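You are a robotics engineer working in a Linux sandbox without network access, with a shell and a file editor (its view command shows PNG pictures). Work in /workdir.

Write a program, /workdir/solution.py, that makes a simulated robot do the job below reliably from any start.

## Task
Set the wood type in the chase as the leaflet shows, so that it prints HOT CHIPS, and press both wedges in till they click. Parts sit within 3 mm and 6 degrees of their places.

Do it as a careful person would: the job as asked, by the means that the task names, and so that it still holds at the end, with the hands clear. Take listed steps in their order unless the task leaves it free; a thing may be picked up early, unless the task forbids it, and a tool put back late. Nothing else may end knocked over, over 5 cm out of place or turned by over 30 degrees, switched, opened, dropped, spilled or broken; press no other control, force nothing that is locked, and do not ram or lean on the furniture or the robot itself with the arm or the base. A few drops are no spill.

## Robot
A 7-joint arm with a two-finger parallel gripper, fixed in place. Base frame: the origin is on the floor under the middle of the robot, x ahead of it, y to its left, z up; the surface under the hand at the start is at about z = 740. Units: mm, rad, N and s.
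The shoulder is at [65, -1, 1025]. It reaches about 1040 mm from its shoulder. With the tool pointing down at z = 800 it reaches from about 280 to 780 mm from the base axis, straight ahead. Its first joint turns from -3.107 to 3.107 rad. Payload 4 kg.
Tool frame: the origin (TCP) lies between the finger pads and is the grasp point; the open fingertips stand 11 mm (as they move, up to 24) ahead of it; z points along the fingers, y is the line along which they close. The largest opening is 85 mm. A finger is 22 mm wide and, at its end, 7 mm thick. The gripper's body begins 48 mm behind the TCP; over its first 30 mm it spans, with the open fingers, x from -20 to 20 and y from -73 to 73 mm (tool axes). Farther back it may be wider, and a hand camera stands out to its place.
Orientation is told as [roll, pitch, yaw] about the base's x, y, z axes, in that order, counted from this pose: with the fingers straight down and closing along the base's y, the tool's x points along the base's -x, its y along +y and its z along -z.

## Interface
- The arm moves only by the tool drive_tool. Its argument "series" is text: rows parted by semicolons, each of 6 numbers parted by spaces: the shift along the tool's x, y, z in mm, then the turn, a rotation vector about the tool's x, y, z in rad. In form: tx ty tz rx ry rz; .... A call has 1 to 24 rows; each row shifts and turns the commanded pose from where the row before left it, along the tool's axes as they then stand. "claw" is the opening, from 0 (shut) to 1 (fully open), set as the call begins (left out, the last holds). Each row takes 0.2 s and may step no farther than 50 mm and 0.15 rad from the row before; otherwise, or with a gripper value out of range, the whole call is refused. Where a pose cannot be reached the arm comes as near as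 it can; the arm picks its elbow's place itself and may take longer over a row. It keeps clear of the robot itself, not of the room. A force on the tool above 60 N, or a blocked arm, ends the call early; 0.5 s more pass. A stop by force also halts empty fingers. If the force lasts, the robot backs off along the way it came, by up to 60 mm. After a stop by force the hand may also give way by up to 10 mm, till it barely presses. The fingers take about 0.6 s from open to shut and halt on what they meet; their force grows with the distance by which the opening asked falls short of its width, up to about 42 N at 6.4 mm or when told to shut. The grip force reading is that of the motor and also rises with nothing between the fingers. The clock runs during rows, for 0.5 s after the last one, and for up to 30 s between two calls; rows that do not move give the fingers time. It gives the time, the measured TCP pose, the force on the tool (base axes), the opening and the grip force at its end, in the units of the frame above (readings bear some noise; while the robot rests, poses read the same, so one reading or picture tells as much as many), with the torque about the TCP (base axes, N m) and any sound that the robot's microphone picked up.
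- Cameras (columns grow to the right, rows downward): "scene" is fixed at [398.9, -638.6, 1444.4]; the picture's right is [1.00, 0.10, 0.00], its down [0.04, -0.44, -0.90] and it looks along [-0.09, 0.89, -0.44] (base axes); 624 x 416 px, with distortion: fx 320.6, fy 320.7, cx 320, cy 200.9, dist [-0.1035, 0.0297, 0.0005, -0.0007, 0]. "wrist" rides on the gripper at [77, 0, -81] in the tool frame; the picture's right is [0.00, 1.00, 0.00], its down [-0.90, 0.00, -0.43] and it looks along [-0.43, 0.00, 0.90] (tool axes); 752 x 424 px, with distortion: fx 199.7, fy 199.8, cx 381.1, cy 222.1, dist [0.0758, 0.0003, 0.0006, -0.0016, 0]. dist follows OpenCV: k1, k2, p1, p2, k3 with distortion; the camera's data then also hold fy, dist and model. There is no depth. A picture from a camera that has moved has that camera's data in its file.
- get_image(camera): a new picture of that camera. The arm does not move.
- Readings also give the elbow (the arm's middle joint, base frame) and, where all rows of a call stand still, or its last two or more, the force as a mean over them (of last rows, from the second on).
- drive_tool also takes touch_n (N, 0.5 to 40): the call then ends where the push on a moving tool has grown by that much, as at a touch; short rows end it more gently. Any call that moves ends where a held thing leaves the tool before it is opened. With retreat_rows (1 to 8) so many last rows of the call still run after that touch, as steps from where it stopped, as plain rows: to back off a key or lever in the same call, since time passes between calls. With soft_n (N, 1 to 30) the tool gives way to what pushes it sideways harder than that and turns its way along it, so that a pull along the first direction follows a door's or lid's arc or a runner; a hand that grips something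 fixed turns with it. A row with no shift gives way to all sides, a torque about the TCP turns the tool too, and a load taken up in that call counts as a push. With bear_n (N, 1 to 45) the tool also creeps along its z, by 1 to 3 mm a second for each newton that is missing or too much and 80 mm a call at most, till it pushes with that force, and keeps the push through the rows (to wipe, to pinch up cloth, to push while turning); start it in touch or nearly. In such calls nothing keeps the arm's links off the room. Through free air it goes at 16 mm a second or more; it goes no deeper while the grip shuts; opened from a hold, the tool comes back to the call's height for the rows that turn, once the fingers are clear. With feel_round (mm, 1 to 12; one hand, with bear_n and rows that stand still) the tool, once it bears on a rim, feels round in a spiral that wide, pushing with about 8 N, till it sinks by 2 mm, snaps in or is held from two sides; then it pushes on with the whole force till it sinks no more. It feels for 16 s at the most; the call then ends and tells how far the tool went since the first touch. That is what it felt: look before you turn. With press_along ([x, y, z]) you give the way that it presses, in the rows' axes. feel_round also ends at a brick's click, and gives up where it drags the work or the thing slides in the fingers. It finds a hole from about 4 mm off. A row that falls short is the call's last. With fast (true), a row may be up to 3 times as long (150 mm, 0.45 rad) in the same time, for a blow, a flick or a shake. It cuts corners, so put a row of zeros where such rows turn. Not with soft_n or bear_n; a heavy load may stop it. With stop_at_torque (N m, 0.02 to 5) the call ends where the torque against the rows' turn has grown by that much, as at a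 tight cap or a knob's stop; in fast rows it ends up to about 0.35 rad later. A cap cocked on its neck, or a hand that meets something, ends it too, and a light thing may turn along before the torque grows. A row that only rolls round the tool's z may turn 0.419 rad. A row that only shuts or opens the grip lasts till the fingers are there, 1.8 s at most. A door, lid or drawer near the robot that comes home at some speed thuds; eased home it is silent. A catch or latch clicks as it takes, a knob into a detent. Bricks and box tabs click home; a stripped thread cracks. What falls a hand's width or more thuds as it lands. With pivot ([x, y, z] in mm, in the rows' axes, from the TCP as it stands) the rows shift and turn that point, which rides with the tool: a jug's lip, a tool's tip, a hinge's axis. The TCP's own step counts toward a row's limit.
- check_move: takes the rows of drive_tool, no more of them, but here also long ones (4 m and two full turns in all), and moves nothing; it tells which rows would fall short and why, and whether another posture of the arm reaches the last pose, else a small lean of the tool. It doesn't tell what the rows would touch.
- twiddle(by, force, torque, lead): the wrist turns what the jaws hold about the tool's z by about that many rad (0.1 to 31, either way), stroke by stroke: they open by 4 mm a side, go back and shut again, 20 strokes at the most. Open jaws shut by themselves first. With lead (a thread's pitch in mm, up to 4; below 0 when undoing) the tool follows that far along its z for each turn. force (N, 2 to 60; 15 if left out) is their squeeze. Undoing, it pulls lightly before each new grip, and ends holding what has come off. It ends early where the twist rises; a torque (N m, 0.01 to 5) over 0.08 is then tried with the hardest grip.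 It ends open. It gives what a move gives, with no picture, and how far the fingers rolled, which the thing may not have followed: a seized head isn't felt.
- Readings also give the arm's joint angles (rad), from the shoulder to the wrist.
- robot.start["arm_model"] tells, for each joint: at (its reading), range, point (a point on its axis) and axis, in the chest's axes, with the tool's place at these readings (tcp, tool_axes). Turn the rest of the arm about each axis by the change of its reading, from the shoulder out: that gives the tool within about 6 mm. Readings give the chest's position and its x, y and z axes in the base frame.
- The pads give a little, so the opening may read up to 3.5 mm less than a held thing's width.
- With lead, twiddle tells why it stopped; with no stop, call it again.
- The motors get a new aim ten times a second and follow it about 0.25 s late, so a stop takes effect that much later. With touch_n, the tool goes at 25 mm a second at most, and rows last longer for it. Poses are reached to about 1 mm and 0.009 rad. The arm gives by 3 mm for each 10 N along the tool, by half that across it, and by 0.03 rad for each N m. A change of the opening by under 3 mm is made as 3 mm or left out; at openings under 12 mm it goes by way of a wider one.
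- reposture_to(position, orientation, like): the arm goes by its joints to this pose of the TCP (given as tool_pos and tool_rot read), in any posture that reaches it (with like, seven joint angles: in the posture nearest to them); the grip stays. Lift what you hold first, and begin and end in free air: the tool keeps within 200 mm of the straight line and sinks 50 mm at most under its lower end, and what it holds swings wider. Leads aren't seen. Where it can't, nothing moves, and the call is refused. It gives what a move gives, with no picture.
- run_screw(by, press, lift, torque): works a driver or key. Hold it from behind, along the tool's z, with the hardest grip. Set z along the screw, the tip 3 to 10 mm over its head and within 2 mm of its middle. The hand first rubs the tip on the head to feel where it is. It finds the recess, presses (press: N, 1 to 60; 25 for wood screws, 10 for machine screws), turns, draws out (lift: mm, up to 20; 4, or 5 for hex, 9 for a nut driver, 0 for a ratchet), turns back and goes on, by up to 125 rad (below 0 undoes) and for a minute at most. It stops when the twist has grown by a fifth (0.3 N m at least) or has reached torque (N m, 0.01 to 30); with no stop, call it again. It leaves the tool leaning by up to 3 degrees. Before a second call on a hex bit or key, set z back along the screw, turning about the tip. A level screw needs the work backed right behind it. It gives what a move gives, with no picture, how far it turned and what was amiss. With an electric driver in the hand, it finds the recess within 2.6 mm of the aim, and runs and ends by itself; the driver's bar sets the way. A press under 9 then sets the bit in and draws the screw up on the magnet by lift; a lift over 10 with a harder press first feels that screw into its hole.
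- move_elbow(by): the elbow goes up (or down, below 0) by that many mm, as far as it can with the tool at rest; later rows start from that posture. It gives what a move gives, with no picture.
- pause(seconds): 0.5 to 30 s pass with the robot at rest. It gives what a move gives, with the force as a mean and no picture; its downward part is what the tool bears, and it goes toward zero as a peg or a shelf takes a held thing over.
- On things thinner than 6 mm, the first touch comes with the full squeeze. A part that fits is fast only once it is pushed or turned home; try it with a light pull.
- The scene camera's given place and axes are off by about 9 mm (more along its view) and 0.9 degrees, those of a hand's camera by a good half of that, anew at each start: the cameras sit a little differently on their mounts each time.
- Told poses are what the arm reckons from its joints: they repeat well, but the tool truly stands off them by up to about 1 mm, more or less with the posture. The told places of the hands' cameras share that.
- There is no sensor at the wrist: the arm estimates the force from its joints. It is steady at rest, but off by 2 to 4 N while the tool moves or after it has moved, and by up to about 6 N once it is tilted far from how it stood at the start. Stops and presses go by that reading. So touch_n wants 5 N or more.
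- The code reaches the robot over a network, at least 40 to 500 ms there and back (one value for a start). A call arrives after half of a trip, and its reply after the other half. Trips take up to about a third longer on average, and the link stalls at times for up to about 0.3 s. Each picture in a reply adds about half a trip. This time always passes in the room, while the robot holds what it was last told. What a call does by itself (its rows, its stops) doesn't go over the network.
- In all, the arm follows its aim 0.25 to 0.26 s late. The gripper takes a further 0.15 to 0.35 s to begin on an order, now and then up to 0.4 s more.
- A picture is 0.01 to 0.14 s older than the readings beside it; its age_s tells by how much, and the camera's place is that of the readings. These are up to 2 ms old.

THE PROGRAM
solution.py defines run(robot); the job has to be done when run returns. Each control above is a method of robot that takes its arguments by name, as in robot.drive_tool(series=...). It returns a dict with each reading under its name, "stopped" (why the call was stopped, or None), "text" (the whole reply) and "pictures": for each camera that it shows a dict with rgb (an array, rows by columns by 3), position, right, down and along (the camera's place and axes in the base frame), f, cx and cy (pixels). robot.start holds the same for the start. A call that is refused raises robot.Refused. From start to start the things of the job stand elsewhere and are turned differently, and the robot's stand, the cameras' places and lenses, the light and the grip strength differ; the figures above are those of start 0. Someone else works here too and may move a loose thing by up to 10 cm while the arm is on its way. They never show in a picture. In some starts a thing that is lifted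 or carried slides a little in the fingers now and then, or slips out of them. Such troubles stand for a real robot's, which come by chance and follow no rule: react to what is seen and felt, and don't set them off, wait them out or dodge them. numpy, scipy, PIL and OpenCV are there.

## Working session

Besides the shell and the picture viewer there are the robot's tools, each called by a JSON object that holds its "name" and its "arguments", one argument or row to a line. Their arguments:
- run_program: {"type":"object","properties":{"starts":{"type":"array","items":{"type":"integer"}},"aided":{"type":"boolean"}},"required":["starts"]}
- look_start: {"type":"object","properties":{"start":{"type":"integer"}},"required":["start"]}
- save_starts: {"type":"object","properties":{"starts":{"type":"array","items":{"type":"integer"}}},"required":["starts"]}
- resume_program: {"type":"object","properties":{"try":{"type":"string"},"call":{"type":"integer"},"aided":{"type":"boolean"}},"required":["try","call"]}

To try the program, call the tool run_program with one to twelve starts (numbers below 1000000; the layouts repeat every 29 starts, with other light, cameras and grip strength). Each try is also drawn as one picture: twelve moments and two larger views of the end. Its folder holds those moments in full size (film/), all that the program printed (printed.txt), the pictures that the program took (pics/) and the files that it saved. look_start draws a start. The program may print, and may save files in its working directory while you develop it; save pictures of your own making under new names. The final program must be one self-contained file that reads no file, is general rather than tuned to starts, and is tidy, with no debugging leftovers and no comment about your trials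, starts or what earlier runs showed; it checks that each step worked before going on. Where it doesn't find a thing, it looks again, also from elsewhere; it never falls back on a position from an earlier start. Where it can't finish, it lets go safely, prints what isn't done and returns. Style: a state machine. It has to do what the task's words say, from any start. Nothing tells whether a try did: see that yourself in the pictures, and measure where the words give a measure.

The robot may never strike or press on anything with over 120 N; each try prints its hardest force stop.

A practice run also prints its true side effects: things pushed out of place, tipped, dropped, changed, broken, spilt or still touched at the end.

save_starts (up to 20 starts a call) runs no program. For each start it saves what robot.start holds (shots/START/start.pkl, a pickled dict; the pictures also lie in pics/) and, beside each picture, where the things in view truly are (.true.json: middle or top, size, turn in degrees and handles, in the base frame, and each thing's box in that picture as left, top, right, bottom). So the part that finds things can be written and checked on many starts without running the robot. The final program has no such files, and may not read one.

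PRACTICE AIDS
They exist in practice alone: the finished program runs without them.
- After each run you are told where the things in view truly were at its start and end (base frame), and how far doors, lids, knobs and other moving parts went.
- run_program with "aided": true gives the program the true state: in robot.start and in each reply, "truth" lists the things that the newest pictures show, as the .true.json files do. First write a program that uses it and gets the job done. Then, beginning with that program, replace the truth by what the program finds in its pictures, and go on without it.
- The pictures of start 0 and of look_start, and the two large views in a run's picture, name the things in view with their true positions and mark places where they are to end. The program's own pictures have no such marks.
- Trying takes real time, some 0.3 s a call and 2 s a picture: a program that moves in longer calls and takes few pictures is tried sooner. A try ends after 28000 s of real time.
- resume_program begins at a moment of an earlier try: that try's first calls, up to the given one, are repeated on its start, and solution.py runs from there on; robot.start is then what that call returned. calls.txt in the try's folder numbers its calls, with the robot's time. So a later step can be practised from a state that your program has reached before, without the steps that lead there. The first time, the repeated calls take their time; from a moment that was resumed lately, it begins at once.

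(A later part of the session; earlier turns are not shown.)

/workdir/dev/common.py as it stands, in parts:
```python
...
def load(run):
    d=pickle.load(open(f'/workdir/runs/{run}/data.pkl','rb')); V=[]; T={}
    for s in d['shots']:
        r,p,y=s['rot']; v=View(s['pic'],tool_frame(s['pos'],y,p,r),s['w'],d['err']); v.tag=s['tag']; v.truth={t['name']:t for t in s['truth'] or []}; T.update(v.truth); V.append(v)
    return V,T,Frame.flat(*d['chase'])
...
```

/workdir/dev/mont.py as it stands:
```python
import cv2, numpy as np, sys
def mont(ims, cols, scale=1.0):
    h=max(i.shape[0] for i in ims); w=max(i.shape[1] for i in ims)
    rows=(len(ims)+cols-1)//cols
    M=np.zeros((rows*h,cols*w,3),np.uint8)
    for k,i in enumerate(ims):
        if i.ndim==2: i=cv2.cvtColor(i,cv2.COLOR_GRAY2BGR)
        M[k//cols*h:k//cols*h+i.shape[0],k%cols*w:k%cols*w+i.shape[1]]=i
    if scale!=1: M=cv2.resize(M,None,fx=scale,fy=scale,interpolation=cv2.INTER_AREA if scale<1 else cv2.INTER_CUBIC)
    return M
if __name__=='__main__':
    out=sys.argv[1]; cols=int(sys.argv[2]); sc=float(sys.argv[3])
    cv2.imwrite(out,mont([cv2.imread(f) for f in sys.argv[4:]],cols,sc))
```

```bash
cd /workdir; sed -i '1i\\' dev/src/60_recog.py; head -4 dev/src/60_recog.py; dev/build.sh; sed -n 540,547p solution.py; grep -n -i -E "truth|open\(|pickle|log\.txt|debug|imwrite|trial" solution.py; awk 'length>120' solution.py | wc -l; tail -4 solution.py; md5sum solution.py; cp solution.py dev/solution_final_candidate.py
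```

```text
def ramp(value, zero, one):
    return np.clip((value - zero) / (one - zero), 0, 1)
        level = Part(self.kind, Frame(self.pose.pos, self.levelled() @ self.pose.rot), self.score)
        shift = (self.middle - level.middle) * [1, 1, 0] + UP * (height - level.corners[:, 2].min())
        return Part(self.kind, level.pose.shifted(shift), self.score)


def ramp(value, zero, one):
    return np.clip((value - zero) / (one - zero), 0, 1)

0


def run(robot):
    Typesetter(robot).run()
adda8bf4b5ebab96931306db91dde91a  solution.py
```

{"name": "run_program", "arguments": {
  "starts": [6004,6006,6009,6011,6013,6015,6017,6020,6022,6025,6027,6031],
  "aided": false
}}

```text
start 6004: the program ran to its end; ended at 732 s after 419 calls; force stops 0; side effects: none; picture: runs/025_start6004/film.png
truly, at the start (base frame, mm): chip picture block middle [232.0, 501.0, 752.0], turned 77.0 degrees; small letter t block middle [636.0, 392.0, 752.0], turned 95.0 degrees; small letter o block middle [388.0, 605.0, 752.0], turned -99.0 degrees; small letter h block middle [283.0, 772.0, 752.0], turned -53.0 degrees; large letter s block middle [515.0, 245.0, 752.0], turned 95.0 degrees; large letter p block middle [462.0, 531.0, 752.0], turned -132.0 degrees; large letter i block middle [628.0, 287.0, 752.0], turned 143.0 degrees; large letter h block middle [219.0, 600.0, 752.0], turned 131.0 degrees; large letter c block middle [427.0, 123.0, 752.0], turned -68.0 degrees; short wedge middle [109.0, 541.0, 748.0], turned -142.0 degrees; long wedge middle [548.0, 351.0, 748.0], turned 52.0 degrees
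truly, at the end (base frame, mm): chip picture block middle [384.0, 508.0, 760.0], turned -45.0 degrees; small letter t block middle [417.0, 475.0, 760.0], turned -45.0 degrees; small letter o block middle [435.0, 458.0, 760.0], turned -45.0 degrees; small letter h block middle [455.0, 438.0, 760.0], turned -45.0 degrees; large letter s block middle [333.0, 486.0, 760.0], turned 135.0 degrees; large letter p block middle [354.0, 465.0, 760.0], turned -46.0 degrees; large letter i block middle [372.0, 447.0, 760.0], turned 135.0 degrees; large letter h block middle [392.0, 428.0, 760.0], turned 135.0 degrees; large letter c block middle [416.0, 403.0, 760.0], turned -45.0 degrees; short wedge middle [470.0, 422.0, 765.0], turned -45.0 degrees; long wedge middle [434.0, 385.0, 765.0], turned -45.0 degrees; title type leaflet middle [547.0, 665.0, 873.0], turned -48.0 degrees; proof card middle [744.0, 398.0, 741.0], turned -52.0 degrees; tube lid middle [46.0, 668.0, 748.0], turned -45.0 degrees; tube lid middle [108.0, 730.0, 748.0], turned -45.0 degrees
The type is set and both wedges have clicked.

start 6006: the program ran to its end; ended at 625 s after 354 calls; force stops 0; side effects: none; picture: runs/025_start6006/film.png
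truly, at the start (base frame, mm): chip picture block middle [305.0, 280.0, 752.0], turned 83.0 degrees; small letter t block middle [560.0, 192.0, 752.0], turned 65.0 degrees; small letter o block middle [214.0, 677.0, 752.0], turned 165.0 degrees; small letter h block middle [149.0, 569.0, 752.0], turned 145.0 degrees; large letter s block middle [542.0, 457.0, 752.0], turned 20.0 degrees; large letter p block middle [132.0, 469.0, 752.0], turned 148.0 degrees; large letter i block middle [430.0, 197.0, 752.0], turned 12.0 degrees; large letter h block middle [294.0, 618.0, 752.0], turned 15.0 degrees; large letter c block middle [524.0, 261.0, 752.0], turned 176.0 degrees; short wedge middle [247.0, 333.0, 748.0], turned -65.0 degrees; long wedge middle [390.0, 312.0, 748.0], turned -142.0 degrees
truly, at the end (base frame, mm): chip picture block middle [419.0, 473.0, 760.0], turned -45.0 degrees; small letter t block middle [452.0, 440.0, 760.0], turned -45.0 degrees; small letter o block middle [470.0, 422.0, 760.0], turned 135.0 degrees; small letter h block middle [490.0, 402.0, 760.0], turned 135.0 degrees; large letter s block middle [368.0, 451.0, 760.0], turned -45.0 degrees; large letter p block middle [390.0, 429.0, 760.0], turned -44.0 degrees; large letter i block middle [407.0, 411.0, 760.0], turned -45.0 degrees; large letter h block middle [427.0, 391.0, 760.0], turned -45.0 degrees; large letter c block middle [451.0, 367.0, 760.0], turned -45.0 degrees; short wedge middle [506.0, 387.0, 765.0], turned -45.0 degrees; long wedge middle [469.0, 350.0, 765.0], turned -45.0 degrees; title type leaflet middle [590.0, 625.0, 873.0], turned -40.0 degrees; proof card middle [779.0, 362.0, 741.0], turned -52.0 degrees; tube lid middle [81.0, 633.0, 748.0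], turned -45.0 degrees; tube lid middle [143.0, 695.0, 748.0], turned -45.0 degrees
The type is set and both wedges have clicked.

start 6009: the program ran to its end; ended at 764 s after 440 calls; force stops 0; side effects: none; picture: runs/025_start6009/film.png
truly, at the start (base frame, mm): chip picture block middle [249.0, 326.0, 752.0], turned 168.0 degrees; small letter t block middle [368.0, 241.0, 752.0], turned 86.0 degrees; small letter o block middle [127.0, 613.0, 752.0], turned -120.0 degrees; small letter h block middle [209.0, 414.0, 752.0], turned 173.0 degrees; large letter s block middle [398.0, 170.0, 752.0], turned 82.0 degrees; large letter p block middle [149.0, 376.0, 752.0], turned -26.0 degrees; large letter i block middle [292.0, 266.0, 752.0], turned -19.0 degrees; large letter h block middle [185.0, 527.0, 752.0], turned -113.0 degrees; large letter c block middle [317.0, 157.0, 752.0], turned -38.0 degrees; short wedge middle [94.0, 555.0, 748.0], turned -148.0 degrees; long wedge middle [420.0, 520.0, 748.0], turned -166.0 degrees; title type leaflet middle [503.0, 645.0, 873.0], turned -47.0 degrees
truly, at the end (base frame, mm): chip picture block middle [348.0, 473.0, 760.0], turned -45.0 degrees; small letter t block middle [382.0, 439.0, 760.0], turned -45.0 degrees; small letter o block middle [400.0, 421.0, 760.0], turned -45.0 degrees; small letter h block middle [420.0, 402.0, 760.0], turned 135.0 degrees; large letter s block middle [298.0, 451.0, 760.0], turned 135.0 degrees; large letter p block middle [319.0, 429.0, 760.0], turned -45.0 degrees; large letter i block middle [336.0, 412.0, 760.0], turned -45.0 degrees; large letter h block middle [356.0, 392.0, 760.0], turned -45.0 degrees; large letter c block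 middle [381.0, 367.0, 760.0], turned -45.0 degrees; short wedge middle [435.0, 386.0, 765.0], turned -45.0 degrees; long wedge middle [398.0, 350.0, 765.0], turned -45.0 degrees; title type leaflet middle [503.0, 645.0, 873.0], turned -47.0 degrees; proof card middle [709.0, 362.0, 741.0], turned -52.0 degrees; tube lid middle [11.0, 633.0, 748.0], turned -45.0 degrees; tube lid middle [73.0, 695.0, 748.0], turned -45.0 degrees
INSERT: the arm was stopped on its way (stopped in row 6: the held thing left the tool; the commanded pose is now the measured one)
INSERT: the arm was stopped on its way (stopped in row 2: the held thing left the tool; the commanded pose is now the measured one)
The type is set and both wedges have clicked.

start 6011: the program ran to its end; ended at 715 s after 415 calls; force stops 0; side effects: none; picture: runs/025_start6011/film.png
truly, at the start (base frame, mm): chip picture block middle [336.0, 460.0, 752.0], turned -41.0 degrees; small letter t block middle [238.0, 429.0, 752.0], turned -111.0 degrees; small letter o block middle [291.0, 536.0, 752.0], turned -46.0 degrees; small letter h block middle [258.0, 679.0, 752.0], turned 17.0 degrees; large letter s block middle [524.0, 320.0, 752.0], turned -180.0 degrees; large letter p block middle [289.0, 752.0, 752.0], turned -30.0 degrees; large letter i block middle [660.0, 360.0, 752.0], turned 103.0 degrees; large letter h block middle [388.0, 718.0, 752.0], turned -144.0 degrees; large letter c block middle [442.0, 281.0, 752.0], turned -145.0 degrees; short wedge middle [342.0, 662.0, 748.0], turned -103.0 degrees; long wedge middle [440.0, 409.0, 748.0], turned -166.0 degrees; tube lid middle [54.0, 677.0, 748.0], turned -45.0 degrees; tube lid middle [117.0, 739.0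, 748.0], turned -45.0 degrees; fake chip stack middle [-2.0, 733.0, 758.0], turned -45.0 degrees; tube lid middle [179.0, 801.0, 748.0], turned -45.0 degrees; fake chip stack middle [60.0, 796.0, 758.0], turned -45.0 degrees
truly, at the end (base frame, mm): chip picture block middle [455.0, 579.0, 760.0], turned -45.0 degrees; small letter t block middle [488.0, 546.0, 760.0], turned -45.0 degrees; small letter o block middle [506.0, 528.0, 760.0], turned -45.0 degrees; small letter h block middle [525.0, 508.0, 760.0], turned -45.0 degrees; large letter s block middle [404.0, 557.0, 760.0], turned 135.0 degrees; large letter p block middle [425.0, 536.0, 760.0], turned -45.0 degrees; large letter i block middle [442.0, 518.0, 760.0], turned 135.0 degrees; large letter h block middle [462.0, 499.0, 760.0], turned -45.0 degrees; large letter c block middle [487.0, 473.0, 760.0], turned -45.0 degrees; short wedge middle [541.0, 493.0, 765.0], turned -45.0 degrees; long wedge middle [504.0, 456.0, 765.0], turned -45.0 degrees; title type leaflet middle [620.0, 714.0, 873.0], turned -43.0 degrees; proof card middle [814.0, 468.0, 741.0], turned -52.0 degrees; tube lid middle [117.0, 739.0, 748.0], turned -45.0 degrees; tube lid middle [179.0, 801.0, 748.0], turned -45.0 degrees
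The type is set and both wedges have clicked.

start 6013: the program ran to its end; ended at 639 s after 365 calls; force stops 0; side effects: none; picture: runs/025_start6013/film.png
truly, at the start (base frame, mm): chip picture block middle [242.0, 407.0, 752.0], turned 164.0 degrees; small letter t block middle [502.0, 273.0, 752.0], turned -38.0 degrees; small letter o block middle [241.0, 836.0, 752.0], turned 90.0 degrees; small letter h block middle [254.0, 653.0, 752.0], turned 50.0 degrees; large letter s block middle [215.0, 512.0, 752.0], turned 67.0 degrees; large letter p block middle [143.0, 451.0, 752.0], turned 162.0 degrees; large letter i block middle [339.0, 292.0, 752.0], turned 167.0 degrees; large letter h block middle [475.0, 509.0, 752.0], turned -133.0 degrees; large letter c block middle [640.0, 364.0, 752.0], turned -139.0 degrees; short wedge middle [96.0, 519.0, 748.0], turned 19.0 degrees; long wedge middle [138.0, 603.0, 748.0], turned -58.0 degrees; tube lid middle [-52.0, 641.0, 748.0], turned -45.0 degrees; fake chip stack middle [-108.0, 698.0, 758.0], turned -45.0 degrees; tube lid middle [11.0, 704.0, 748.0], turned -45.0 degrees; ballast weight middle [-161.0, 751.0, 765.0], turned -45.0 degrees; fake chip stack middle [-46.0, 760.0, 758.0], turned -45.0 degrees
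truly, at the end (base frame, mm): chip picture block middle [349.0, 544.0, 760.0], turned -45.0 degrees; small letter t block middle [382.0, 511.0, 760.0], turned -45.0 degrees; small letter o block middle [400.0, 492.0, 760.0], turned -44.0 degrees; small letter h block middle [420.0, 473.0, 760.0], turned 135.0 degrees; large letter s block middle [298.0, 521.0, 760.0], turned 135.0 degrees; large letter p block middle [319.0, 500.0, 760.0], turned -46.0 degrees; large letter i block middle [337.0, 482.0, 760.0], turned 135.0 degrees; large letter h block middle [357.0, 463.0, 760.0], turned -45.0 degrees; large letter c block middle [381.0, 438.0, 760.0], turned -45.0 degrees; short wedge middle [435.0, 457.0, 766.0], turned -45.0 degrees; long wedge middle [398.0, 420.0, 765.0], turned -45.0 degrees; title type leaflet middle [530.0, 672.0, 873.0], turned -46.0 degrees; proof card middle [709.0, 433.0, 741.0], turned -52.0 degrees; tube lid middle [11.0, 704.0, 748.0], turned -45.0 degrees; tube lid middle [73.0, 766.0, 748.0], turned -45.0 degrees
The type is set and both wedges have clicked.

start 6015: the program ran to its end; ended at 547 s after 307 calls; force stops 0; side effects: none; picture: runs/025_start6015/film.png
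truly, at the start (base frame, mm): chip picture block middle [271.0, 413.0, 752.0], turned 79.0 degrees; small letter t block middle [422.0, 379.0, 752.0], turned 21.0 degrees; small letter o block middle [245.0, 613.0, 752.0], turned -176.0 degrees; small letter h block middle [461.0, 284.0, 752.0], turned -174.0 degrees; large letter s block middle [345.0, 344.0, 752.0], turned -141.0 degrees; large letter p block middle [372.0, 631.0, 752.0], turned 129.0 degrees; large letter i block middle [709.0, 362.0, 752.0], turned 154.0 degrees; large letter h block middle [383.0, 807.0, 752.0], turned 116.0 degrees; large letter c block middle [622.0, 344.0, 752.0], turned -121.0 degrees; short wedge middle [510.0, 538.0, 748.0], turned 105.0 degrees; long wedge middle [140.0, 536.0, 748.0], turned -84.0 degrees
truly, at the end (base frame, mm): chip picture block middle [420.0, 544.0, 760.0], turned -45.0 degrees; small letter t block middle [453.0, 511.0, 760.0], turned -45.0 degrees; small letter o block middle [470.0, 493.0, 760.0], turned 135.0 degrees; small letter h block middle [490.0, 473.0, 760.0], turned 135.0 degrees; large letter s block middle [368.0, 521.0, 760.0], turned 135.0 degrees; large letter p block middle [389.0, 500.0, 760.0], turned -45.0 degrees; large letter i block middle [710.0, 362.0, 752.0], turned 154.0 degrees; large letter h block middle [383.0, 807.0, 752.0], turned 116.0 degrees; large letter c block middle [622.0, 344.0, 752.0], turned -121.0 degrees; short wedge middle [506.0, 457.0, 765.0], turned -45.0 degrees; long wedge middle [140.0, 536.0, 748.0], turned -84.0 degrees; title type leaflet middle [606.0, 655.0, 873.0], turned -47.0 degrees; proof card middle [779.0, 433.0, 741.0], turned -52.0 degrees; tube lid middle [81.0, 704.0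, 748.0], turned -45.0 degrees; tube lid middle [143.0, 766.0, 748.0], turned -45.0 degrees
SET_DOWN: there is no room to set the large I down
SET_DOWN: there is no room to set the large I down
SET_DOWN: there is no room to set the large I down
SET_DOWN: there is no room to set the large I down
SET_DOWN: there is no room to set the large I down
SET_DOWN: there is no room to set the large I down
SET_DOWN: there is no room to set the large I down
SET_DOWN: there is no room to set the large I down
SET_DOWN: there is no room to set the large I down
SET_DOWN: there is no room to set the large I down
SET_DOWN: there is no room to set the large I down
Not done: large I, large H, large C, long wedge

start 6017: the program ran to its end; ended at 559 s after 346 calls; force stops 0; side effects: none; picture: runs/025_start6017/film.png
truly, at the start (base frame, mm): chip picture block middle [64.0, 457.0, 752.0], turned 145.0 degrees; small letter t block middle [247.0, 342.0, 752.0], turned -132.0 degrees; small letter o block middle [198.0, 658.0, 752.0], turned 93.0 degrees; small letter h block middle [305.0, 300.0, 752.0], turned 109.0 degrees; large letter s block middle [156.0, 477.0, 752.0], turned -178.0 degrees; large letter p block middle [111.0, 605.0, 752.0], turned 155.0 degrees; large letter i block middle [462.0, 322.0, 752.0], turned 1.0 degrees; large letter h block middle [301.0, 614.0, 752.0], turned 97.0 degrees; large letter c block middle [272.0, 225.0, 752.0], turned 101.0 degrees; short wedge middle [234.0, 584.0, 748.0], turned 24.0 degrees; long wedge middle [495.0, 236.0, 748.0], turned 121.0 degrees; title type leaflet middle [502.0, 637.0, 873.0], turned -41.0 degrees
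truly, at the end (base frame, mm): chip picture block middle [313.0, 508.0, 760.0], turned -45.0 degrees; small letter t block middle [347.0, 475.0, 760.0], turned -45.0 degrees; small letter o block middle [365.0, 457.0, 760.0], turned 135.0 degrees; small letter h block middle [384.0, 438.0, 760.0], turned 135.0 degrees; large letter s block middle [262.0, 486.0, 760.0], turned 135.0 degrees; large letter p block middle [284.0, 464.0, 760.0], turned -45.0 degrees; large letter i block middle [302.0, 447.0, 760.0], turned -45.0 degrees; large letter h block middle [321.0, 427.0, 760.0], turned 135.0 degrees; large letter c block middle [346.0, 403.0, 760.0], turned -45.0 degrees; short wedge middle [400.0, 422.0, 765.0], turned -45.0 degrees; long wedge middle [363.0, 385.0, 765.0], turned -45.0 degrees; title type leaflet middle [502.0, 637.0, 873.0], turned -41.0 degrees; proof card middle [673.0, 397.0, 741.0], turned -52.0 degrees; tube lid middle [-25.0, 668.0, 748.0], turned -45.0 degrees; tube lid middle [37.0, 730.0, 748.0], turned -45.0 degrees
INSERT: the arm was stopped on its way (stopped in row 2: the held thing left the tool; the commanded pose is now the measured one)
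The type is set and both wedges have clicked.

start 6020: the program ran to its end; ended at 678 s after 388 calls; force stops 0; side effects: none; picture: runs/025_start6020/film.png
truly, at the start (base frame, mm): chip picture block middle [299.0, 353.0, 752.0], turned -50.0 degrees; small letter t block middle [300.0, 426.0, 752.0], turned 3.0 degrees; small letter o block middle [338.0, 633.0, 752.0], turned 54.0 degrees; small letter h block middle [256.0, 459.0, 752.0], turned -90.0 degrees; large letter s block middle [403.0, 268.0, 752.0], turned -50.0 degrees; large letter p block middle [251.0, 560.0, 752.0], turned -24.0 degrees; large letter i block middle [507.0, 212.0, 752.0], turned 165.0 degrees; large letter h block middle [116.0, 528.0, 752.0], turned 9.0 degrees; large letter c block middle [646.0, 260.0, 752.0], turned -128.0 degrees; short wedge middle [366.0, 767.0, 748.0], turned 176.0 degrees; long wedge middle [163.0, 405.0, 748.0], turned 142.0 degrees; tube lid middle [19.0, 571.0, 748.0], turned -45.0 degrees; tube lid middle [81.0, 633.0, 748.0], turned -45.0 degrees; tube lid middle [143.0, 695.0, 748.0], turned -45.0 degrees; fake chip stack middle [-38.0, 627.0, 758.0], turned -45.0 degrees; fake chip stack middle [25.0, 689.0, 758.0], turned -45.0 degrees
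truly, at the end (base frame, mm): chip picture block middle [420.0, 473.0, 760.0], turned -45.0 degrees; small letter t block middle [453.0, 440.0, 760.0], turned -45.0 degrees; small letter o block middle [471.0, 422.0, 760.0], turned 136.0 degrees; small letter h block middle [490.0, 403.0, 760.0], turned -45.0 degrees; large letter s block middle [368.0, 450.0, 760.0], turned -45.0 degrees; large letter p block middle [390.0, 429.0, 760.0], turned -46.0 degrees; large letter i block middle [407.0, 412.0, 760.0], turned 135.0 degrees; large letter h block middle [427.0, 393.0, 760.0], turned -45.0 degrees; large letter c block middle [451.0, 368.0, 760.0], turned -45.0 degrees; short wedge middle [506.0, 387.0, 765.0], turned -45.0 degrees; long wedge middle [469.0, 350.0, 765.0], turned -45.0 degrees; title type leaflet middle [599.0, 621.0, 873.0], turned -41.0 degrees; proof card middle [779.0, 362.0, 741.0], turned -52.0 degrees; tube lid middle [81.0, 633.0, 748.0], turned -45.0 degrees; tube lid middle [143.0, 695.0, 748.0], turned -45.0 degrees
INSERT: the arm was stopped on its way (stopped in row 9: the held thing left the tool; the commanded pose is now the measured one)
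The type is set and both wedges have clicked.

start 6022: the program ran to its end; ended at 599 s after 364 calls; force stops 0; side effects: none; picture: runs/025_start6022/film.png
truly, at the start (base frame, mm): chip picture block middle [491.0, 421.0, 752.0], turned 146.0 degrees; small letter t block middle [588.0, 194.0, 752.0], turned -25.0 degrees; small letter o block middle [369.0, 231.0, 752.0], turned -55.0 degrees; small letter h block middle [190.0, 553.0, 752.0], turned 93.0 degrees; large letter s block middle [319.0, 272.0, 752.0], turned -150.0 degrees; large letter p block middle [219.0, 318.0, 752.0], turned 100.0 degrees; large letter i block middle [421.0, 203.0, 752.0], turned -99.0 degrees; large letter h block middle [258.0, 441.0, 752.0], turned -95.0 degrees; large letter c block middle [656.0, 246.0, 752.0], turned -124.0 degrees; short wedge middle [280.0, 200.0, 748.0], turned -166.0 degrees; long wedge middle [497.0, 116.0, 748.0], turned -157.0 degrees; tube lid middle [81.0, 562.0, 748.0], turned -45.0 degrees; tube lid middle [19.0, 500.0, 748.0], turned -45.0 degrees; tube lid middle [143.0, 624.0, 748.0], turned -45.0 degrees; fake chip stack middle [25.0, 619.0, 758.0], turned -45.0 degrees; fake chip stack middle [-38.0, 556.0, 758.0], turned -45.0 degrees
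truly, at the end (base frame, mm): chip picture block middle [420.0, 403.0, 760.0], turned -45.0 degrees; small letter t block middle [453.0, 369.0, 760.0], turned -45.0 degrees; small letter o block middle [470.0, 352.0, 760.0], turned -44.0 degrees; small letter h block middle [490.0, 332.0, 760.0], turned 135.0 degrees; large letter s block middle [368.0, 380.0, 760.0], turned 135.0 degrees; large letter p block middle [390.0, 359.0, 760.0], turned -44.0 degrees; large letter i block middle [407.0, 341.0, 760.0], turned -45.0 degrees; large letter h block middle [426.0, 321.0, 760.0], turned -45.0 degrees; large letter c block middle [451.0, 296.0, 760.0], turned -45.0 degrees; short wedge middle [506.0, 316.0, 765.0], turned -45.0 degrees; long wedge middle [469.0, 279.0, 765.0], turned -45.0 degrees; title type leaflet middle [558.0, 569.0, 873.0], turned -47.0 degrees; proof card middle [779.0, 291.0, 741.0], turned -52.0 degrees; tube lid middle [81.0, 562.0, 748.0], turned -45.0 degrees; tube lid middle [143.0, 624.0, 748.0], turned -45.0 degrees
The type is set and both wedges have clicked.

start 6025: the program ran to its end; ended at 651 s after 354 calls; force stops 0; side effects: none; picture: runs/025_start6025/film.png
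truly, at the start (base frame, mm): chip picture block middle [323.0, 359.0, 752.0], turned 32.0 degrees; small letter t block middle [356.0, 272.0, 752.0], turned 122.0 degrees; small letter o block middle [267.0, 466.0, 752.0], turned 36.0 degrees; small letter h block middle [162.0, 558.0, 752.0], turned 148.0 degrees; large letter s block middle [427.0, 348.0, 752.0], turned -97.0 degrees; large letter p block middle [192.0, 678.0, 752.0], turned -162.0 degrees; large letter i block middle [609.0, 280.0, 752.0], turned -25.0 degrees; large letter h block middle [232.0, 528.0, 752.0], turned -106.0 degrees; large letter c block middle [190.0, 434.0, 752.0], turned -140.0 degrees; short wedge middle [114.0, 631.0, 748.0], turned 59.0 degrees; long wedge middle [401.0, 664.0, 748.0], turned -4.0 degrees
truly, at the end (base frame, mm): chip picture block middle [384.0, 579.0, 760.0], turned -45.0 degrees; small letter t block middle [417.0, 546.0, 760.0], turned -45.0 degrees; small letter o block middle [435.0, 528.0, 760.0], turned -45.0 degrees; small letter h block middle [455.0, 508.0, 760.0], turned 135.0 degrees; large letter s block middle [333.0, 557.0, 760.0], turned -45.0 degrees; large letter p block middle [354.0, 536.0, 760.0], turned -45.0 degrees; large letter i block middle [372.0, 518.0, 760.0], turned -45.0 degrees; large letter h block middle [391.0, 498.0, 760.0], turned -45.0 degrees; large letter c block middle [416.0, 473.0, 760.0], turned -45.0 degrees; short wedge middle [470.0, 493.0, 765.0], turned 135.0 degrees; long wedge middle [434.0, 456.0, 765.0], turned -45.0 degrees; title type leaflet middle [579.0, 710.0, 873.0], turned -50.0 degrees; proof card middle [744.0, 468.0, 741.0], turned -52.0 degrees; tube lid middle [46.0, 739.0, 748.0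], turned -45.0 degrees; tube lid middle [108.0, 801.0, 748.0], turned -45.0 degrees
PICK: the small H is not in the grip as it should be
The type is set and both wedges have clicked.

start 6027: the program ran to its end; ended at 609 s after 339 calls; force stops 0; side effects: none; picture: runs/025_start6027/film.png
truly, at the start (base frame, mm): chip picture block middle [223.0, 369.0, 752.0], turned -97.0 degrees; small letter t block middle [165.0, 450.0, 752.0], turned -62.0 degrees; small letter o block middle [59.0, 527.0, 752.0], turned 107.0 degrees; small letter h block middle [125.0, 575.0, 752.0], turned -93.0 degrees; large letter s block middle [371.0, 282.0, 752.0], turned 122.0 degrees; large letter p block middle [128.0, 689.0, 752.0], turned -164.0 degrees; large letter i block middle [385.0, 145.0, 752.0], turned -41.0 degrees; large letter h block middle [242.0, 611.0, 752.0], turned 158.0 degrees; large letter c block middle [443.0, 205.0, 752.0], turned -120.0 degrees; short wedge middle [114.0, 414.0, 748.0], turned -160.0 degrees; long wedge middle [294.0, 326.0, 748.0], turned 32.0 degrees; tube lid middle [-87.0, 606.0, 748.0], turned -45.0 degrees; tube lid middle [-25.0, 668.0, 748.0], turned -45.0 degrees; fake chip stack middle [-144.0, 663.0, 758.0], turned -45.0 degrees; fake chip stack middle [-81.0, 725.0, 758.0], turned -45.0 degrees; tube lid middle [37.0, 730.0, 748.0], turned -45.0 degrees
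truly, at the end (base frame, mm): chip picture block middle [314.0, 509.0, 760.0], turned -45.0 degrees; small letter t block middle [346.0, 475.0, 760.0], turned -45.0 degrees; small letter o block middle [364.0, 457.0, 760.0], turned 135.0 degrees; small letter h block middle [384.0, 438.0, 760.0], turned -45.0 degrees; large letter s block middle [262.0, 486.0, 760.0], turned 135.0 degrees; large letter p block middle [284.0, 464.0, 760.0], turned -45.0 degrees; large letter i block middle [301.0, 447.0, 760.0], turned -45.0 degrees; large letter h block middle [321.0, 428.0, 760.0], turned 135.0 degrees; large letter c block middle [346.0, 403.0, 760.0], turned -45.0 degrees; short wedge middle [400.0, 422.0, 765.0], turned -45.0 degrees; long wedge middle [363.0, 385.0, 765.0], turned -45.0 degrees; title type leaflet middle [482.0, 649.0, 873.0], turned -39.0 degrees; tube lid middle [-25.0, 668.0, 748.0], turned -45.0 degrees; tube lid middle [37.0, 730.0, 748.0], turned -45.0 degrees
The type is set and both wedges have clicked.

start 6031: the program ran to its end; ended at 721 s after 397 calls; force stops 0; side effects: none; picture: runs/025_start6031/film.png
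truly, at the start (base frame, mm): chip picture block middle [133.0, 478.0, 752.0], turned 161.0 degrees; small letter t block middle [531.0, 276.0, 752.0], turned 154.0 degrees; small letter o block middle [162.0, 612.0, 752.0], turned 143.0 degrees; small letter h block middle [144.0, 719.0, 752.0], turned 132.0 degrees; large letter s block middle [440.0, 280.0, 752.0], turned 10.0 degrees; large letter p block middle [42.0, 599.0, 752.0], turned -66.0 degrees; large letter i block middle [489.0, 209.0, 752.0], turned 152.0 degrees; large letter h block middle [316.0, 411.0, 752.0], turned 50.0 degrees; large letter c block middle [495.0, 372.0, 752.0], turned -80.0 degrees; short wedge middle [205.0, 760.0, 748.0], turned -66.0 degrees; long wedge middle [607.0, 396.0, 748.0], turned 154.0 degrees
truly, at the end (base frame, mm): chip picture block middle [349.0, 544.0, 760.0], turned -45.0 degrees; small letter t block middle [382.0, 511.0, 760.0], turned -45.0 degrees; small letter o block middle [400.0, 493.0, 760.0], turned 135.0 degrees; small letter h block middle [419.0, 473.0, 760.0], turned 135.0 degrees; large letter s block middle [297.0, 521.0, 760.0], turned -45.0 degrees; large letter p block middle [319.0, 500.0, 760.0], turned -45.0 degrees; large letter i block middle [337.0, 483.0, 760.0], turned 135.0 degrees; large letter h block middle [356.0, 463.0, 760.0], turned 135.0 degrees; large letter c block middle [381.0, 438.0, 760.0], turned -45.0 degrees; short wedge middle [435.0, 457.0, 765.0], turned -45.0 degrees; long wedge middle [398.0, 420.0, 765.0], turned -45.0 degrees; title type leaflet middle [518.0, 693.0, 873.0], turned -54.0 degrees; proof card middle [708.0, 433.0, 741.0], turned -52.0 degrees; tube lid middle [10.0, 704.0, 748.0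], turned -45.0 degrees; tube lid middle [73.0, 766.0, 748.0], turned -45.0 degrees
INSERT: the arm was stopped on its way (stopped in row 3: the held thing left the tool; the commanded pose is now the measured one)
The type is set and both wedges have clicked.
```

View /workdir/runs/025_start6015/film.png

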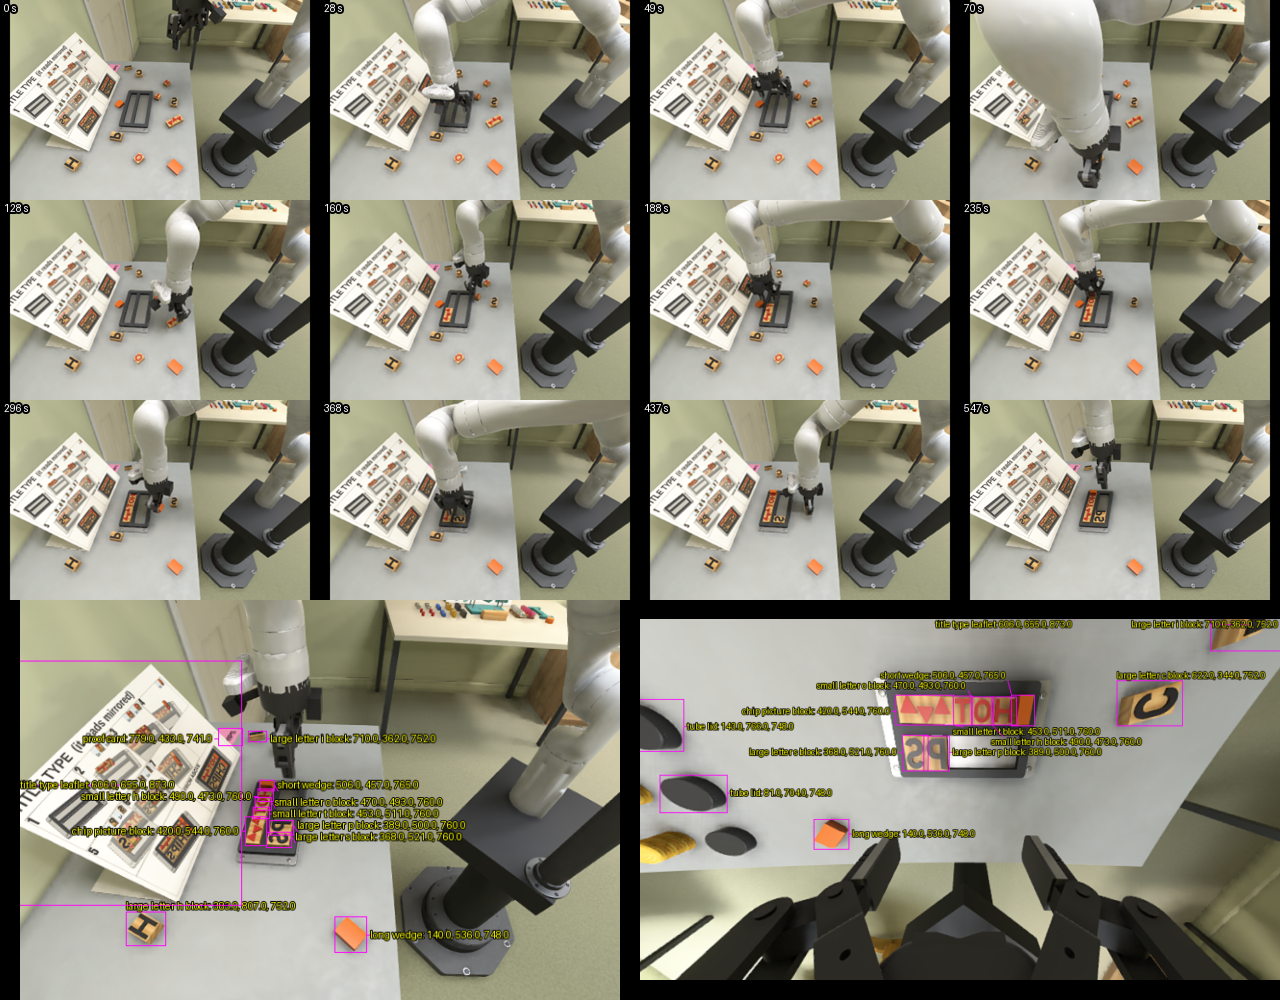

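```bash
cd /workdir; d=runs/025_start6015; ls $d; tail -50 $d/calls.txt | tr '\n' ';'; echo; ls $d/pics | tail -5; cat dev/hook_log.py; cat dev/common.py
```

```text
calls.txt
film
film.png
pics
printed.txt
solution.py
258 445.3 s drive_tool;259 446.7 s drive_tool;260 447.9 s drive_tool;261 449.2 s drive_tool;262 450.4 s drive_tool;263 451.7 s drive_tool;264 452.8 s pause;265 453.0 s get_image;266 459.2 s drive_tool;267 462.0 s drive_tool;268 463.2 s pause;269 463.3 s get_image;270 468.7 s drive_tool;271 469.9 s pause;272 470.0 s get_image;273 475.2 s drive_tool;274 476.2 s drive_tool;275 477.4 s pause;276 477.5 s get_image;277 493.7 s drive_tool;278 494.5 s drive_tool;279 495.6 s drive_tool;280 497.6 s drive_tool;281 499.4 s drive_tool;282 501.5 s pause;283 503.7 s drive_tool;284 505.7 s pause;285 506.6 s drive_tool;286 508.6 s pause;287 509.5 s drive_tool;288 511.5 s pause;289 512.4 s drive_tool;290 514.4 s pause;291 515.3 s drive_tool;292 517.4 s pause;293 518.3 s drive_tool;294 520.5 s pause;295 521.3 s drive_tool;296 523.5 s pause;297 524.4 s drive_tool;298 526.7 s pause;299 527.5 s drive_tool;300 530.1 s pause;301 531.0 s drive_tool;302 536.5 s drive_tool;303 537.5 s drive_tool;304 538.7 s drive_tool;305 539.6 s drive_tool;306 545.0 s drive_tool;307 546.5 s drive_tool;
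307_wrist.png
310_wrist.json
310_wrist.png
314_wrist.json
314_wrist.png


# ---- development hook
import json as _json, time as _time, traceback as _tb
_NAMES={'chip picture block':PICTURE,'small letter t block':SMALL_T,'small letter o block':SMALL_O,'small letter h block':SMALL_H,'large letter s block':LARGE_S,'large letter p block':LARGE_P,'large letter i block':LARGE_I,'large letter h block':LARGE_H,'large letter c block':LARGE_C,'short wedge':SHORT_WEDGE,'long wedge':LONG_WEDGE}
class _Robot:
    def __init__(s,r): s._r=r; s.start=r.start; s.Refused=r.Refused; s.n=0; s.job=None; s.truth=None
    def __getattr__(s,name):
        def call(**k):
            rep=getattr(s._r,name)(**k); s.n+=1; j=s.job
            if name=='get_image':
                s.truth=rep.get('truth')
                _looks.write(_json.dumps(dict(n=s.n,state=j.state,kind=j.kind and j.kind.name,pos=j.arm.reply['tool_pos'],rot=j.arm.reply['tool_rot'],w=j.arm.opening,err=list(j.mount_error),chase=j.chase and [list(j.chase.pos),j.chase.yaw],leaflet=j.leaflet and [list(j.leaflet.pos),j.leaflet.yaw],held=j.grasp and [j.grasp.part.kind.name,j.grasp.held.pos.tolist(),j.grasp.held.rot.tolist()],truth=s.truth,known=[_pose(p) for p in [*j.placed.values(),*j.loose.values()]],sought=j.sought and [j.sought[0].name,list(j.sought[1])]))+'\n'); _looks.flush()
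            elif 'tool_pos' in rep:
                c=j.chase or Frame([0,0,0]); a=j.arm.aim; r=rep['tool_rot']
                extra={x:y for x,y in rep.items() if x not in('stopped','text','clock','tool_pos','tool_rot','force','wrist_torque','grip_width','finger_force','joint angles','elbow','chest position','chest axes','pictures','truth','mean force') and not x.startswith('joints allow')}
                tr=''
                kk=j.grasp.part.kind if j.grasp else j.kind
                for t in rep.get('truth') or []:
                    if _NAMES.get(t['name']) is kk and j.state in('pick','insert','set_down','press','adjust','recover','search'):
                        r0=rep['tool_rot']; tf=tool_frame(rep['tool_pos'],r0[2],r0[1],r0[0])
                        tr=f" T{((np.array(t['centre'])-(tf*j.grasp.held).out(kk.middle))@c.rot if j.grasp else c.into(t['centre'])).round(1).tolist()}/{t['tilt']}"
                _log(f"  {s.n} t{rep['clock']:.0f} rows{k.get('series','').count(';')+1} {' '.join(f'{x[:2]}{y:.2g}' for x,y in k.items() if isinstance(y,(int,float)))} at{c.into(rep['tool_pos']).round(1).tolist()} miss{((rep['tool_pos']-a.pos)@c.rot).round(1).tolist()} rpy{np.degrees([r[0],r[1],wrap(r[2]-c.yaw)]).round(1).tolist()} F{(rep['force']@c.rot).round(1).tolist()} w{rep['grip_width']} j{np.round(rep['joint angles'],1)[[5,6]].tolist()} {tr} {rep['stopped'] or ''} {extra or ''}".replace(', ',','))
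                _texts.write(f"--- {s.n}\n{rep['text']}\n"); _texts.flush()
            return rep
        return call
_last={}; _DROP=0.0
_refine,_spot,_anywhere=refine,spot_leaflet,find_anywhere
def refine(*a,**k): r=_refine(*a,**k); _last['pose']=r[0]; return r
def spot_leaflet(*a,**k): r=_spot(*a,**k); _last['leaflet']=r[1]; return r
def find_anywhere(*a,**k): r=_anywhere(*a,**k); _last['found']=r; return r
def _pose(p): return [p.kind.name,p.pose.pos.tolist(),p.pose.rot.tolist(),float(p.score)]
def _log(*a): print(*a,file=_f,flush=True)
def run(robot):
    global _f,_looks,_texts,_rng
    _rng=np.random.default_rng(int(robot.start['pictures']['wrist']['rgb'].sum()))
    _f=open('log.txt','w'); _looks=open('looks.jsonl','w'); _texts=open('texts.txt','w')
    r=_Robot(robot); job=r.job=Typesetter(r); job.state=None
    def wrapstate(name):
        f=getattr(job,name)
        def g():
            job.state=name; _log(name.upper(),job.kind and job.kind.name); t=_time.process_time()
            try: out=f()
            except Trouble as e: _log('TROUBLE',e); raise
            c=job.chase
            if name=='calibrate': _log(' chase',c.pos.round(2),np.degrees(c.yaw).round(2),job.mount_error.round(2))
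            if name=='survey':
                _log(' leaflet',c.into(job.leaflet.pos).round(),np.degrees(job.leaflet.yaw).round(1),round(_last['leaflet'],2),'suspects',[c.into(x).round()[:2].tolist() for x in job.suspects[1:]])
                for p in job.loose.values(): _log('  ',p.kind.name,p.rest,c.into(p.middle).round()[:2],round(p.score,2),round(p.weight,2))
            if name=='locate' and out is State.PICK: p=job.plan; _log(' plan',p.part.kind.name,p.part.rest,p.purpose,'pitch',f'{p.pitch}'+(f'r{np.arcsin(p.tool.rot[2,1]):.2f}m{p.merit:.0f}' if p.purpose=='shift' else ''),'score',round(p.part.score,2),c.into(p.part.middle).round(1),'room',round(job.planner().room(p.tool,p),1))
            if name=='check' and job.kind in job.placed: p=job.placed[job.kind]; _log(' set',(c.into(p.pose.pos)-place_of(p.kind)[1].pos).round(1),np.degrees(wrap(p.pose.yaw-c.yaw)).round(1),round(p.score,2),'drift',round(job.drift,1))
            if name=='search':
                p=_last.pop('found',None); tr=p and next((f"true {c.into(t['centre']).round().tolist()} tilt {t['tilt']} yaw {round(t['yaw']-np.degrees(c.yaw))}" for t in r.truth or [] if _NAMES.get(t['name']) is p.kind),'')
                _log(' found',p and f"{p.kind.name} {p.rest} {c.into(p.middle).round().tolist()} tilt {np.degrees(np.arccos(p.pose.rot[2,2].clip(-1,1))):.0f} yaw {np.degrees(wrap(p.pose.yaw-c.yaw)):.0f} sc {p.score:.2f} {tr} ->{out.name}".replace('.0,',',').replace('.0]',']').replace(', ',','))
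            if name=='review': _log(' review',[(round(float(c.into(p.pose.pos)[0]-place_of(k)[1].pos[0]),1),round(float(p.score),2)) for k,p in job.placed.items()],[k.name for k in job.placed if k not in job.done])
            if _time.process_time()-t>3: _log(' cpu',round(_time.process_time()-t,1))
            return out
        setattr(job,name,g)
    for st in State:
        if st is not State.DONE: wrapstate(st.name.lower())
    sl=job.look_at_held
    def slide(*a):
        if _DROP and _rng.random()<_DROP and job.visits[State.RECOVER,job.kind]<3:
            x,y=_rng.uniform([-95,-60],[95,55])
            if _rng.random()<.5: x,y=place_of(job.kind)[1].pos[:2]+_rng.uniform(-12,12,2)
            a=job.arm; ang=tool_angles(a.aim)
            for _ in range(50):
                t=tool_frame(job.chase.out([x,y,85]),ang[2]+_rng.uniform(-.7,.7),*(_rng.uniform(-.6,.6,2)*(_rng.random()<.7)))
                if a.reaches(t,.05) and job.planner().gaps(t.out(HAND_BODY),None).min()>15: break
            job.go_to(t); a.set_opening(85); a.travel(a.aim.shifted(UP*25)); a.set_opening(0); _log(' INJECT',round(x),round(y)); raise Trouble('injected drop')
        h=job.grasp.held; m=job.grasp.part.kind.middle; _last['pose']=job.arm.pose*h
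        try: sl(*a)
        finally: s=job.arm.pose.inverse()*_last['pose']; _log(' slide',(s.out(m)-h.out(m)).round(1)[0],np.degrees(Rotation.from_matrix(s.rot@h.rot.T).as_rotvec()).round(1)[1])
    job.look_at_held=slide
    try: job.run()
    except Exception: _log(_tb.format_exc()); raise
import glob,pickle,time,sys,json
from mont import mont
for f in sorted(glob.glob('/workdir/dev/src/*.py')): exec(compile(open(f).read(),f,'exec'))
def load(run):
    d=pickle.load(open(f'/workdir/runs/{run}/data.pkl','rb')); V=[]; T={}
    for s in d['shots']:
        r,p,y=s['rot']; v=View(s['pic'],tool_frame(s['pos'],y,p,r),s['w'],d['err']); v.tag=s['tag']; v.truth={t['name']:t for t in s['truth'] or []}; T.update(v.truth); V.append(v)
    return V,T,Frame.flat(*d['chase'])
def u8(a,g=1): return (np.clip(a,0,1)**g*255).astype(np.uint8)[...,::-1].copy() if a.ndim==3 else (np.clip(a,0,1)*255).astype(np.uint8)
NAMES={'chip picture block':PICTURE,'small letter t block':SMALL_T,'small letter o block':SMALL_O,'small letter h block':SMALL_H,'large letter s block':LARGE_S,'large letter p block':LARGE_P,'large letter i block':LARGE_I,'large letter h block':LARGE_H,'large letter c block':LARGE_C,'short wedge':SHORT_WEDGE,'long wedge':LONG_WEDGE}
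def true_part(t):
    k=NAMES[t['name']]; y=np.radians(t['yaw'])
    return Part(k,resting(k,'side' if k.is_wedge else 'upright',np.array([*t['centre'][:2],740.]),y+PI*k.is_wedge),1)
def overlay(patch,v,kind,pose,sc=3):
    im=cv2.resize(u8(v.sample(v.rgb,patch.grid),.7),None,fx=sc,fy=sc,interpolation=cv2.INTER_CUBIC); L=patch.paint(kind,pose,sc)
    e=(L!=np.roll(L,1,0))|(L!=np.roll(L,1,1)); im[e]=(im[e]*.4+np.array([0,255,0])*.6).astype(np.uint8); return im
BY={k.name:k for k in KINDS}
def looks(run,only=None):
    d=glob.glob(f'/workdir/runs/{run}*')[0]; V=[]; T={}
    L=open(d+'/looks.jsonl').readlines(); F=sorted(glob.glob(d+'/pics/*_wrist.png'),key=lambda f:int(f.split('/')[-1].split('_')[0]))[-len(L):]
    def mk(s,f,w):
        f=f[:-4]; pic=json.load(open(f+'.json')); pic['rgb']=cv2.imread(f+'.png')[...,::-1]
        r,p,y=s['rot']; return View(pic,tool_frame(s['pos'],y,p,r),s['w'],np.array(s['err']),w)
    J=[json.loads(l) for l in L]; cal=[mk(s,f,np.ones(3)) for s,f in zip(J,F) if s['state']=='calibrate']
    white=table_tint(cal,Frame.flat(*J[-1]['chase'])) if cal else np.ones(3)
    for line,f in zip(L,F):
        s=json.loads(line)
        for t in s['truth'] or []: T[t['name']]=t
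        if only and not only(s): continue
        v=mk(s,f,white); v.white=white; v.s=s; v.n=s['n']; v.state=s['state']; v.kind=BY.get(s['kind'])
        v.chase=s['chase'] and Frame.flat(*s['chase']); v.leaflet=s['leaflet'] and Frame.flat(*s['leaflet']); v.held=s['held'] and (BY[s['held'][0]],Frame(*s['held'][1:]))
        v.truth={NAMES.get(t['name'],t['name']):t for t in s['truth'] or []}; V.append(v)
    return V,T
```

```bash
cd /workdir; cat dev/mc.py; ls dev; d=runs/025_start6015; for f in $(ls $d/pics/*_wrist.json | tail -4); do echo $f; python3 -c "
import json,sys; j=json.load(open('$f')); print({k:j[k] for k in ('position','along')})"; done; ls $d/film
```

```text
from common import *
import multiprocessing as mp, collections, re
class FA(Arm):
    def __init__(s,sh): s.shoulder=sh; s.aim=tool_frame([0,0,0],-PI/4)
def work(d):
    s=int(d.split('start')[-1]); rng=np.random.default_rng(s)
    J=[json.loads(l) for l in open(d+'/looks.jsonl')]; j=next(j for j in J if j['leaflet']); c=Frame.flat(*j['chase']); L=Frame.flat(*j['leaflet'])
    st=pickle.load(open(f'../shots/{s%29}/start.pkl','rb')); sh=np.array(st['arm_model']['point'][1])+st['chest position']
    T={t['name']:t for cam in('scene','wrist') for t in json.load(open(f'../shots/{s%29}/pics/000_{cam}.true.json'))['things']}
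    all_={NAMES[n]:true_part(t) for n,t in T.items() if n in NAMES}; out=[]; arm=FA(sh)
    for k in all_: all_[k]=all_[k].laid_on(c.pos[2])
    while len(out)<int(sys.argv[1]):
        i=rng.integers(11); k=KINDS[i]
        if k not in all_: continue
        loose={q:p for q,p in all_.items() if KINDS.index(q)>=i}; placed={q:Part(q,c*place_of(q)[1],1) for q in KINDS[:i]}
        p=Part(k,loose[k].pose.shifted(rng.uniform(50,100)*heading(rng.uniform(0,7))),1); q=c.into(p.middle)
        pts=p.pose.out(box_points(*zip(k.box.min(0),k.box.max(0)),4))
        if Planner(arm,c,L,loose,placed,[]).gaps(pts,k).min()<4 or q[1]<-225 or q[0]<-360 or L.into(p.middle)[1]>0 and abs(L.into(p.middle)[0])<230: continue
        loose[k]=p; worst=9; steps=[]; t0=time.time()
        for it in range(7):
            P=Planner(arm,c,L,loose,placed,[]); g=P.grasp_for(k)
            if not g: worst=-99; break
            worst=min(worst,P.room(g.tool,g)); steps.append((g.purpose[0]+('' if g.part.kind is k else 'N'),g.pitch,round(float(np.arcsin(g.tool.rot[2,1])),2),round(g.merit,1)))
            del loose[g.part.kind]
            if g.purpose=='insert': break
            try: tool=Planner(arm,c,L,loose,placed,[]).free_place(g)
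            except Trouble: worst=-98; break
            loose[g.part.kind]=Part(g.part.kind,tool*g.held,1)
        else: worst=-97
        out.append((worst,s,k.name,q[:2].round().astype(int).tolist(),round(np.linalg.norm(p.middle[:2])),round(-L.into(p.middle)[1]),steps,round(time.time()-t0,1)))
    return out
D={int(d.split('start')[-1])%29:d for d in sorted(glob.glob('../runs/01[0-6]*'))}
R=[r for o in mp.Pool(2).map(work,list(D.values()),1) for r in o]; w=np.array([r[0] for r in R])
print(len(R),'none',(w<-50).sum(),'<-1',(w<-1).sum(),'<1.5',(w<1.5).sum(),'maxtime',max(r[-1] for r in R), 'rolled',sum(any(s[2] for s in r[6]) for r in R),'shallow',sum(any(s[3]<18 and s[0][0]=='s' for s in r[6]) for r in R))
for r in sorted(R,key=lambda r:r[0])[:14]: print(round(r[0],1),*r[1:])
b2.py
bench_check.py
bench_rec.py
bench_search.py
bench_survey.py
brief.py
build.sh
cam.py
common.py
common_old.py
endcheck.py
fitch.py
hook_collect.py
hook_drop.py
hook_early.py
hook_log.py
lib0.py
m1.png
m2.png
mc.py
mont.py
old_recog.py
solution_final_candidate.py
src
src_v1
src_v2
src_v3
src_v4
src_v5
t1.py
t10.py
t11.py
t12.py
t13.py
t14.py
t2.py
t20.py
t21.py
t22.py
t23.py
t24.py
t25.py
t26.py
t27.py
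t28.py
t29.py
t3.py
t30.py
t31.py
t32.py
t33.py
t34.py
t35.py
t36.py
t37.py
t38.py
t39.py
t4.py
t5.py
t6.py
t7.py
t8.py
t9.py
t_c.py
t_c2.py
t_f.py
t_g.py
t_s.py
t_s2.py
t_s3.py
t_w.py
tab.py
verify.py
runs/025_start6015/pics/302_wrist.json
{'position': [333.1, 556.0, 909.2], 'along': [0.3034, -0.3025, -0.9036]}
runs/025_start6015/pics/307_wrist.json
{'position': [639.2, 420.2, 952.1], 'along': [0.2759, -0.2106, -0.9378]}
runs/025_start6015/pics/310_wrist.json
{'position': [747.1, 387.5, 967.0], 'along': [-0.2487, -0.143, -0.9579]}
runs/025_start6015/pics/314_wrist.json
{'position': [720.4, 278.5, 951.6], 'along': [-0.0439, 0.3433, -0.9382]}
00_0s.png
01_28s.png
02_49s.png
03_70s.png
04_128s.png
05_160s.png
06_188s.png
07_235s.png
08_296s.png
09_368s.png
10_437s.png
11_547s.png
```

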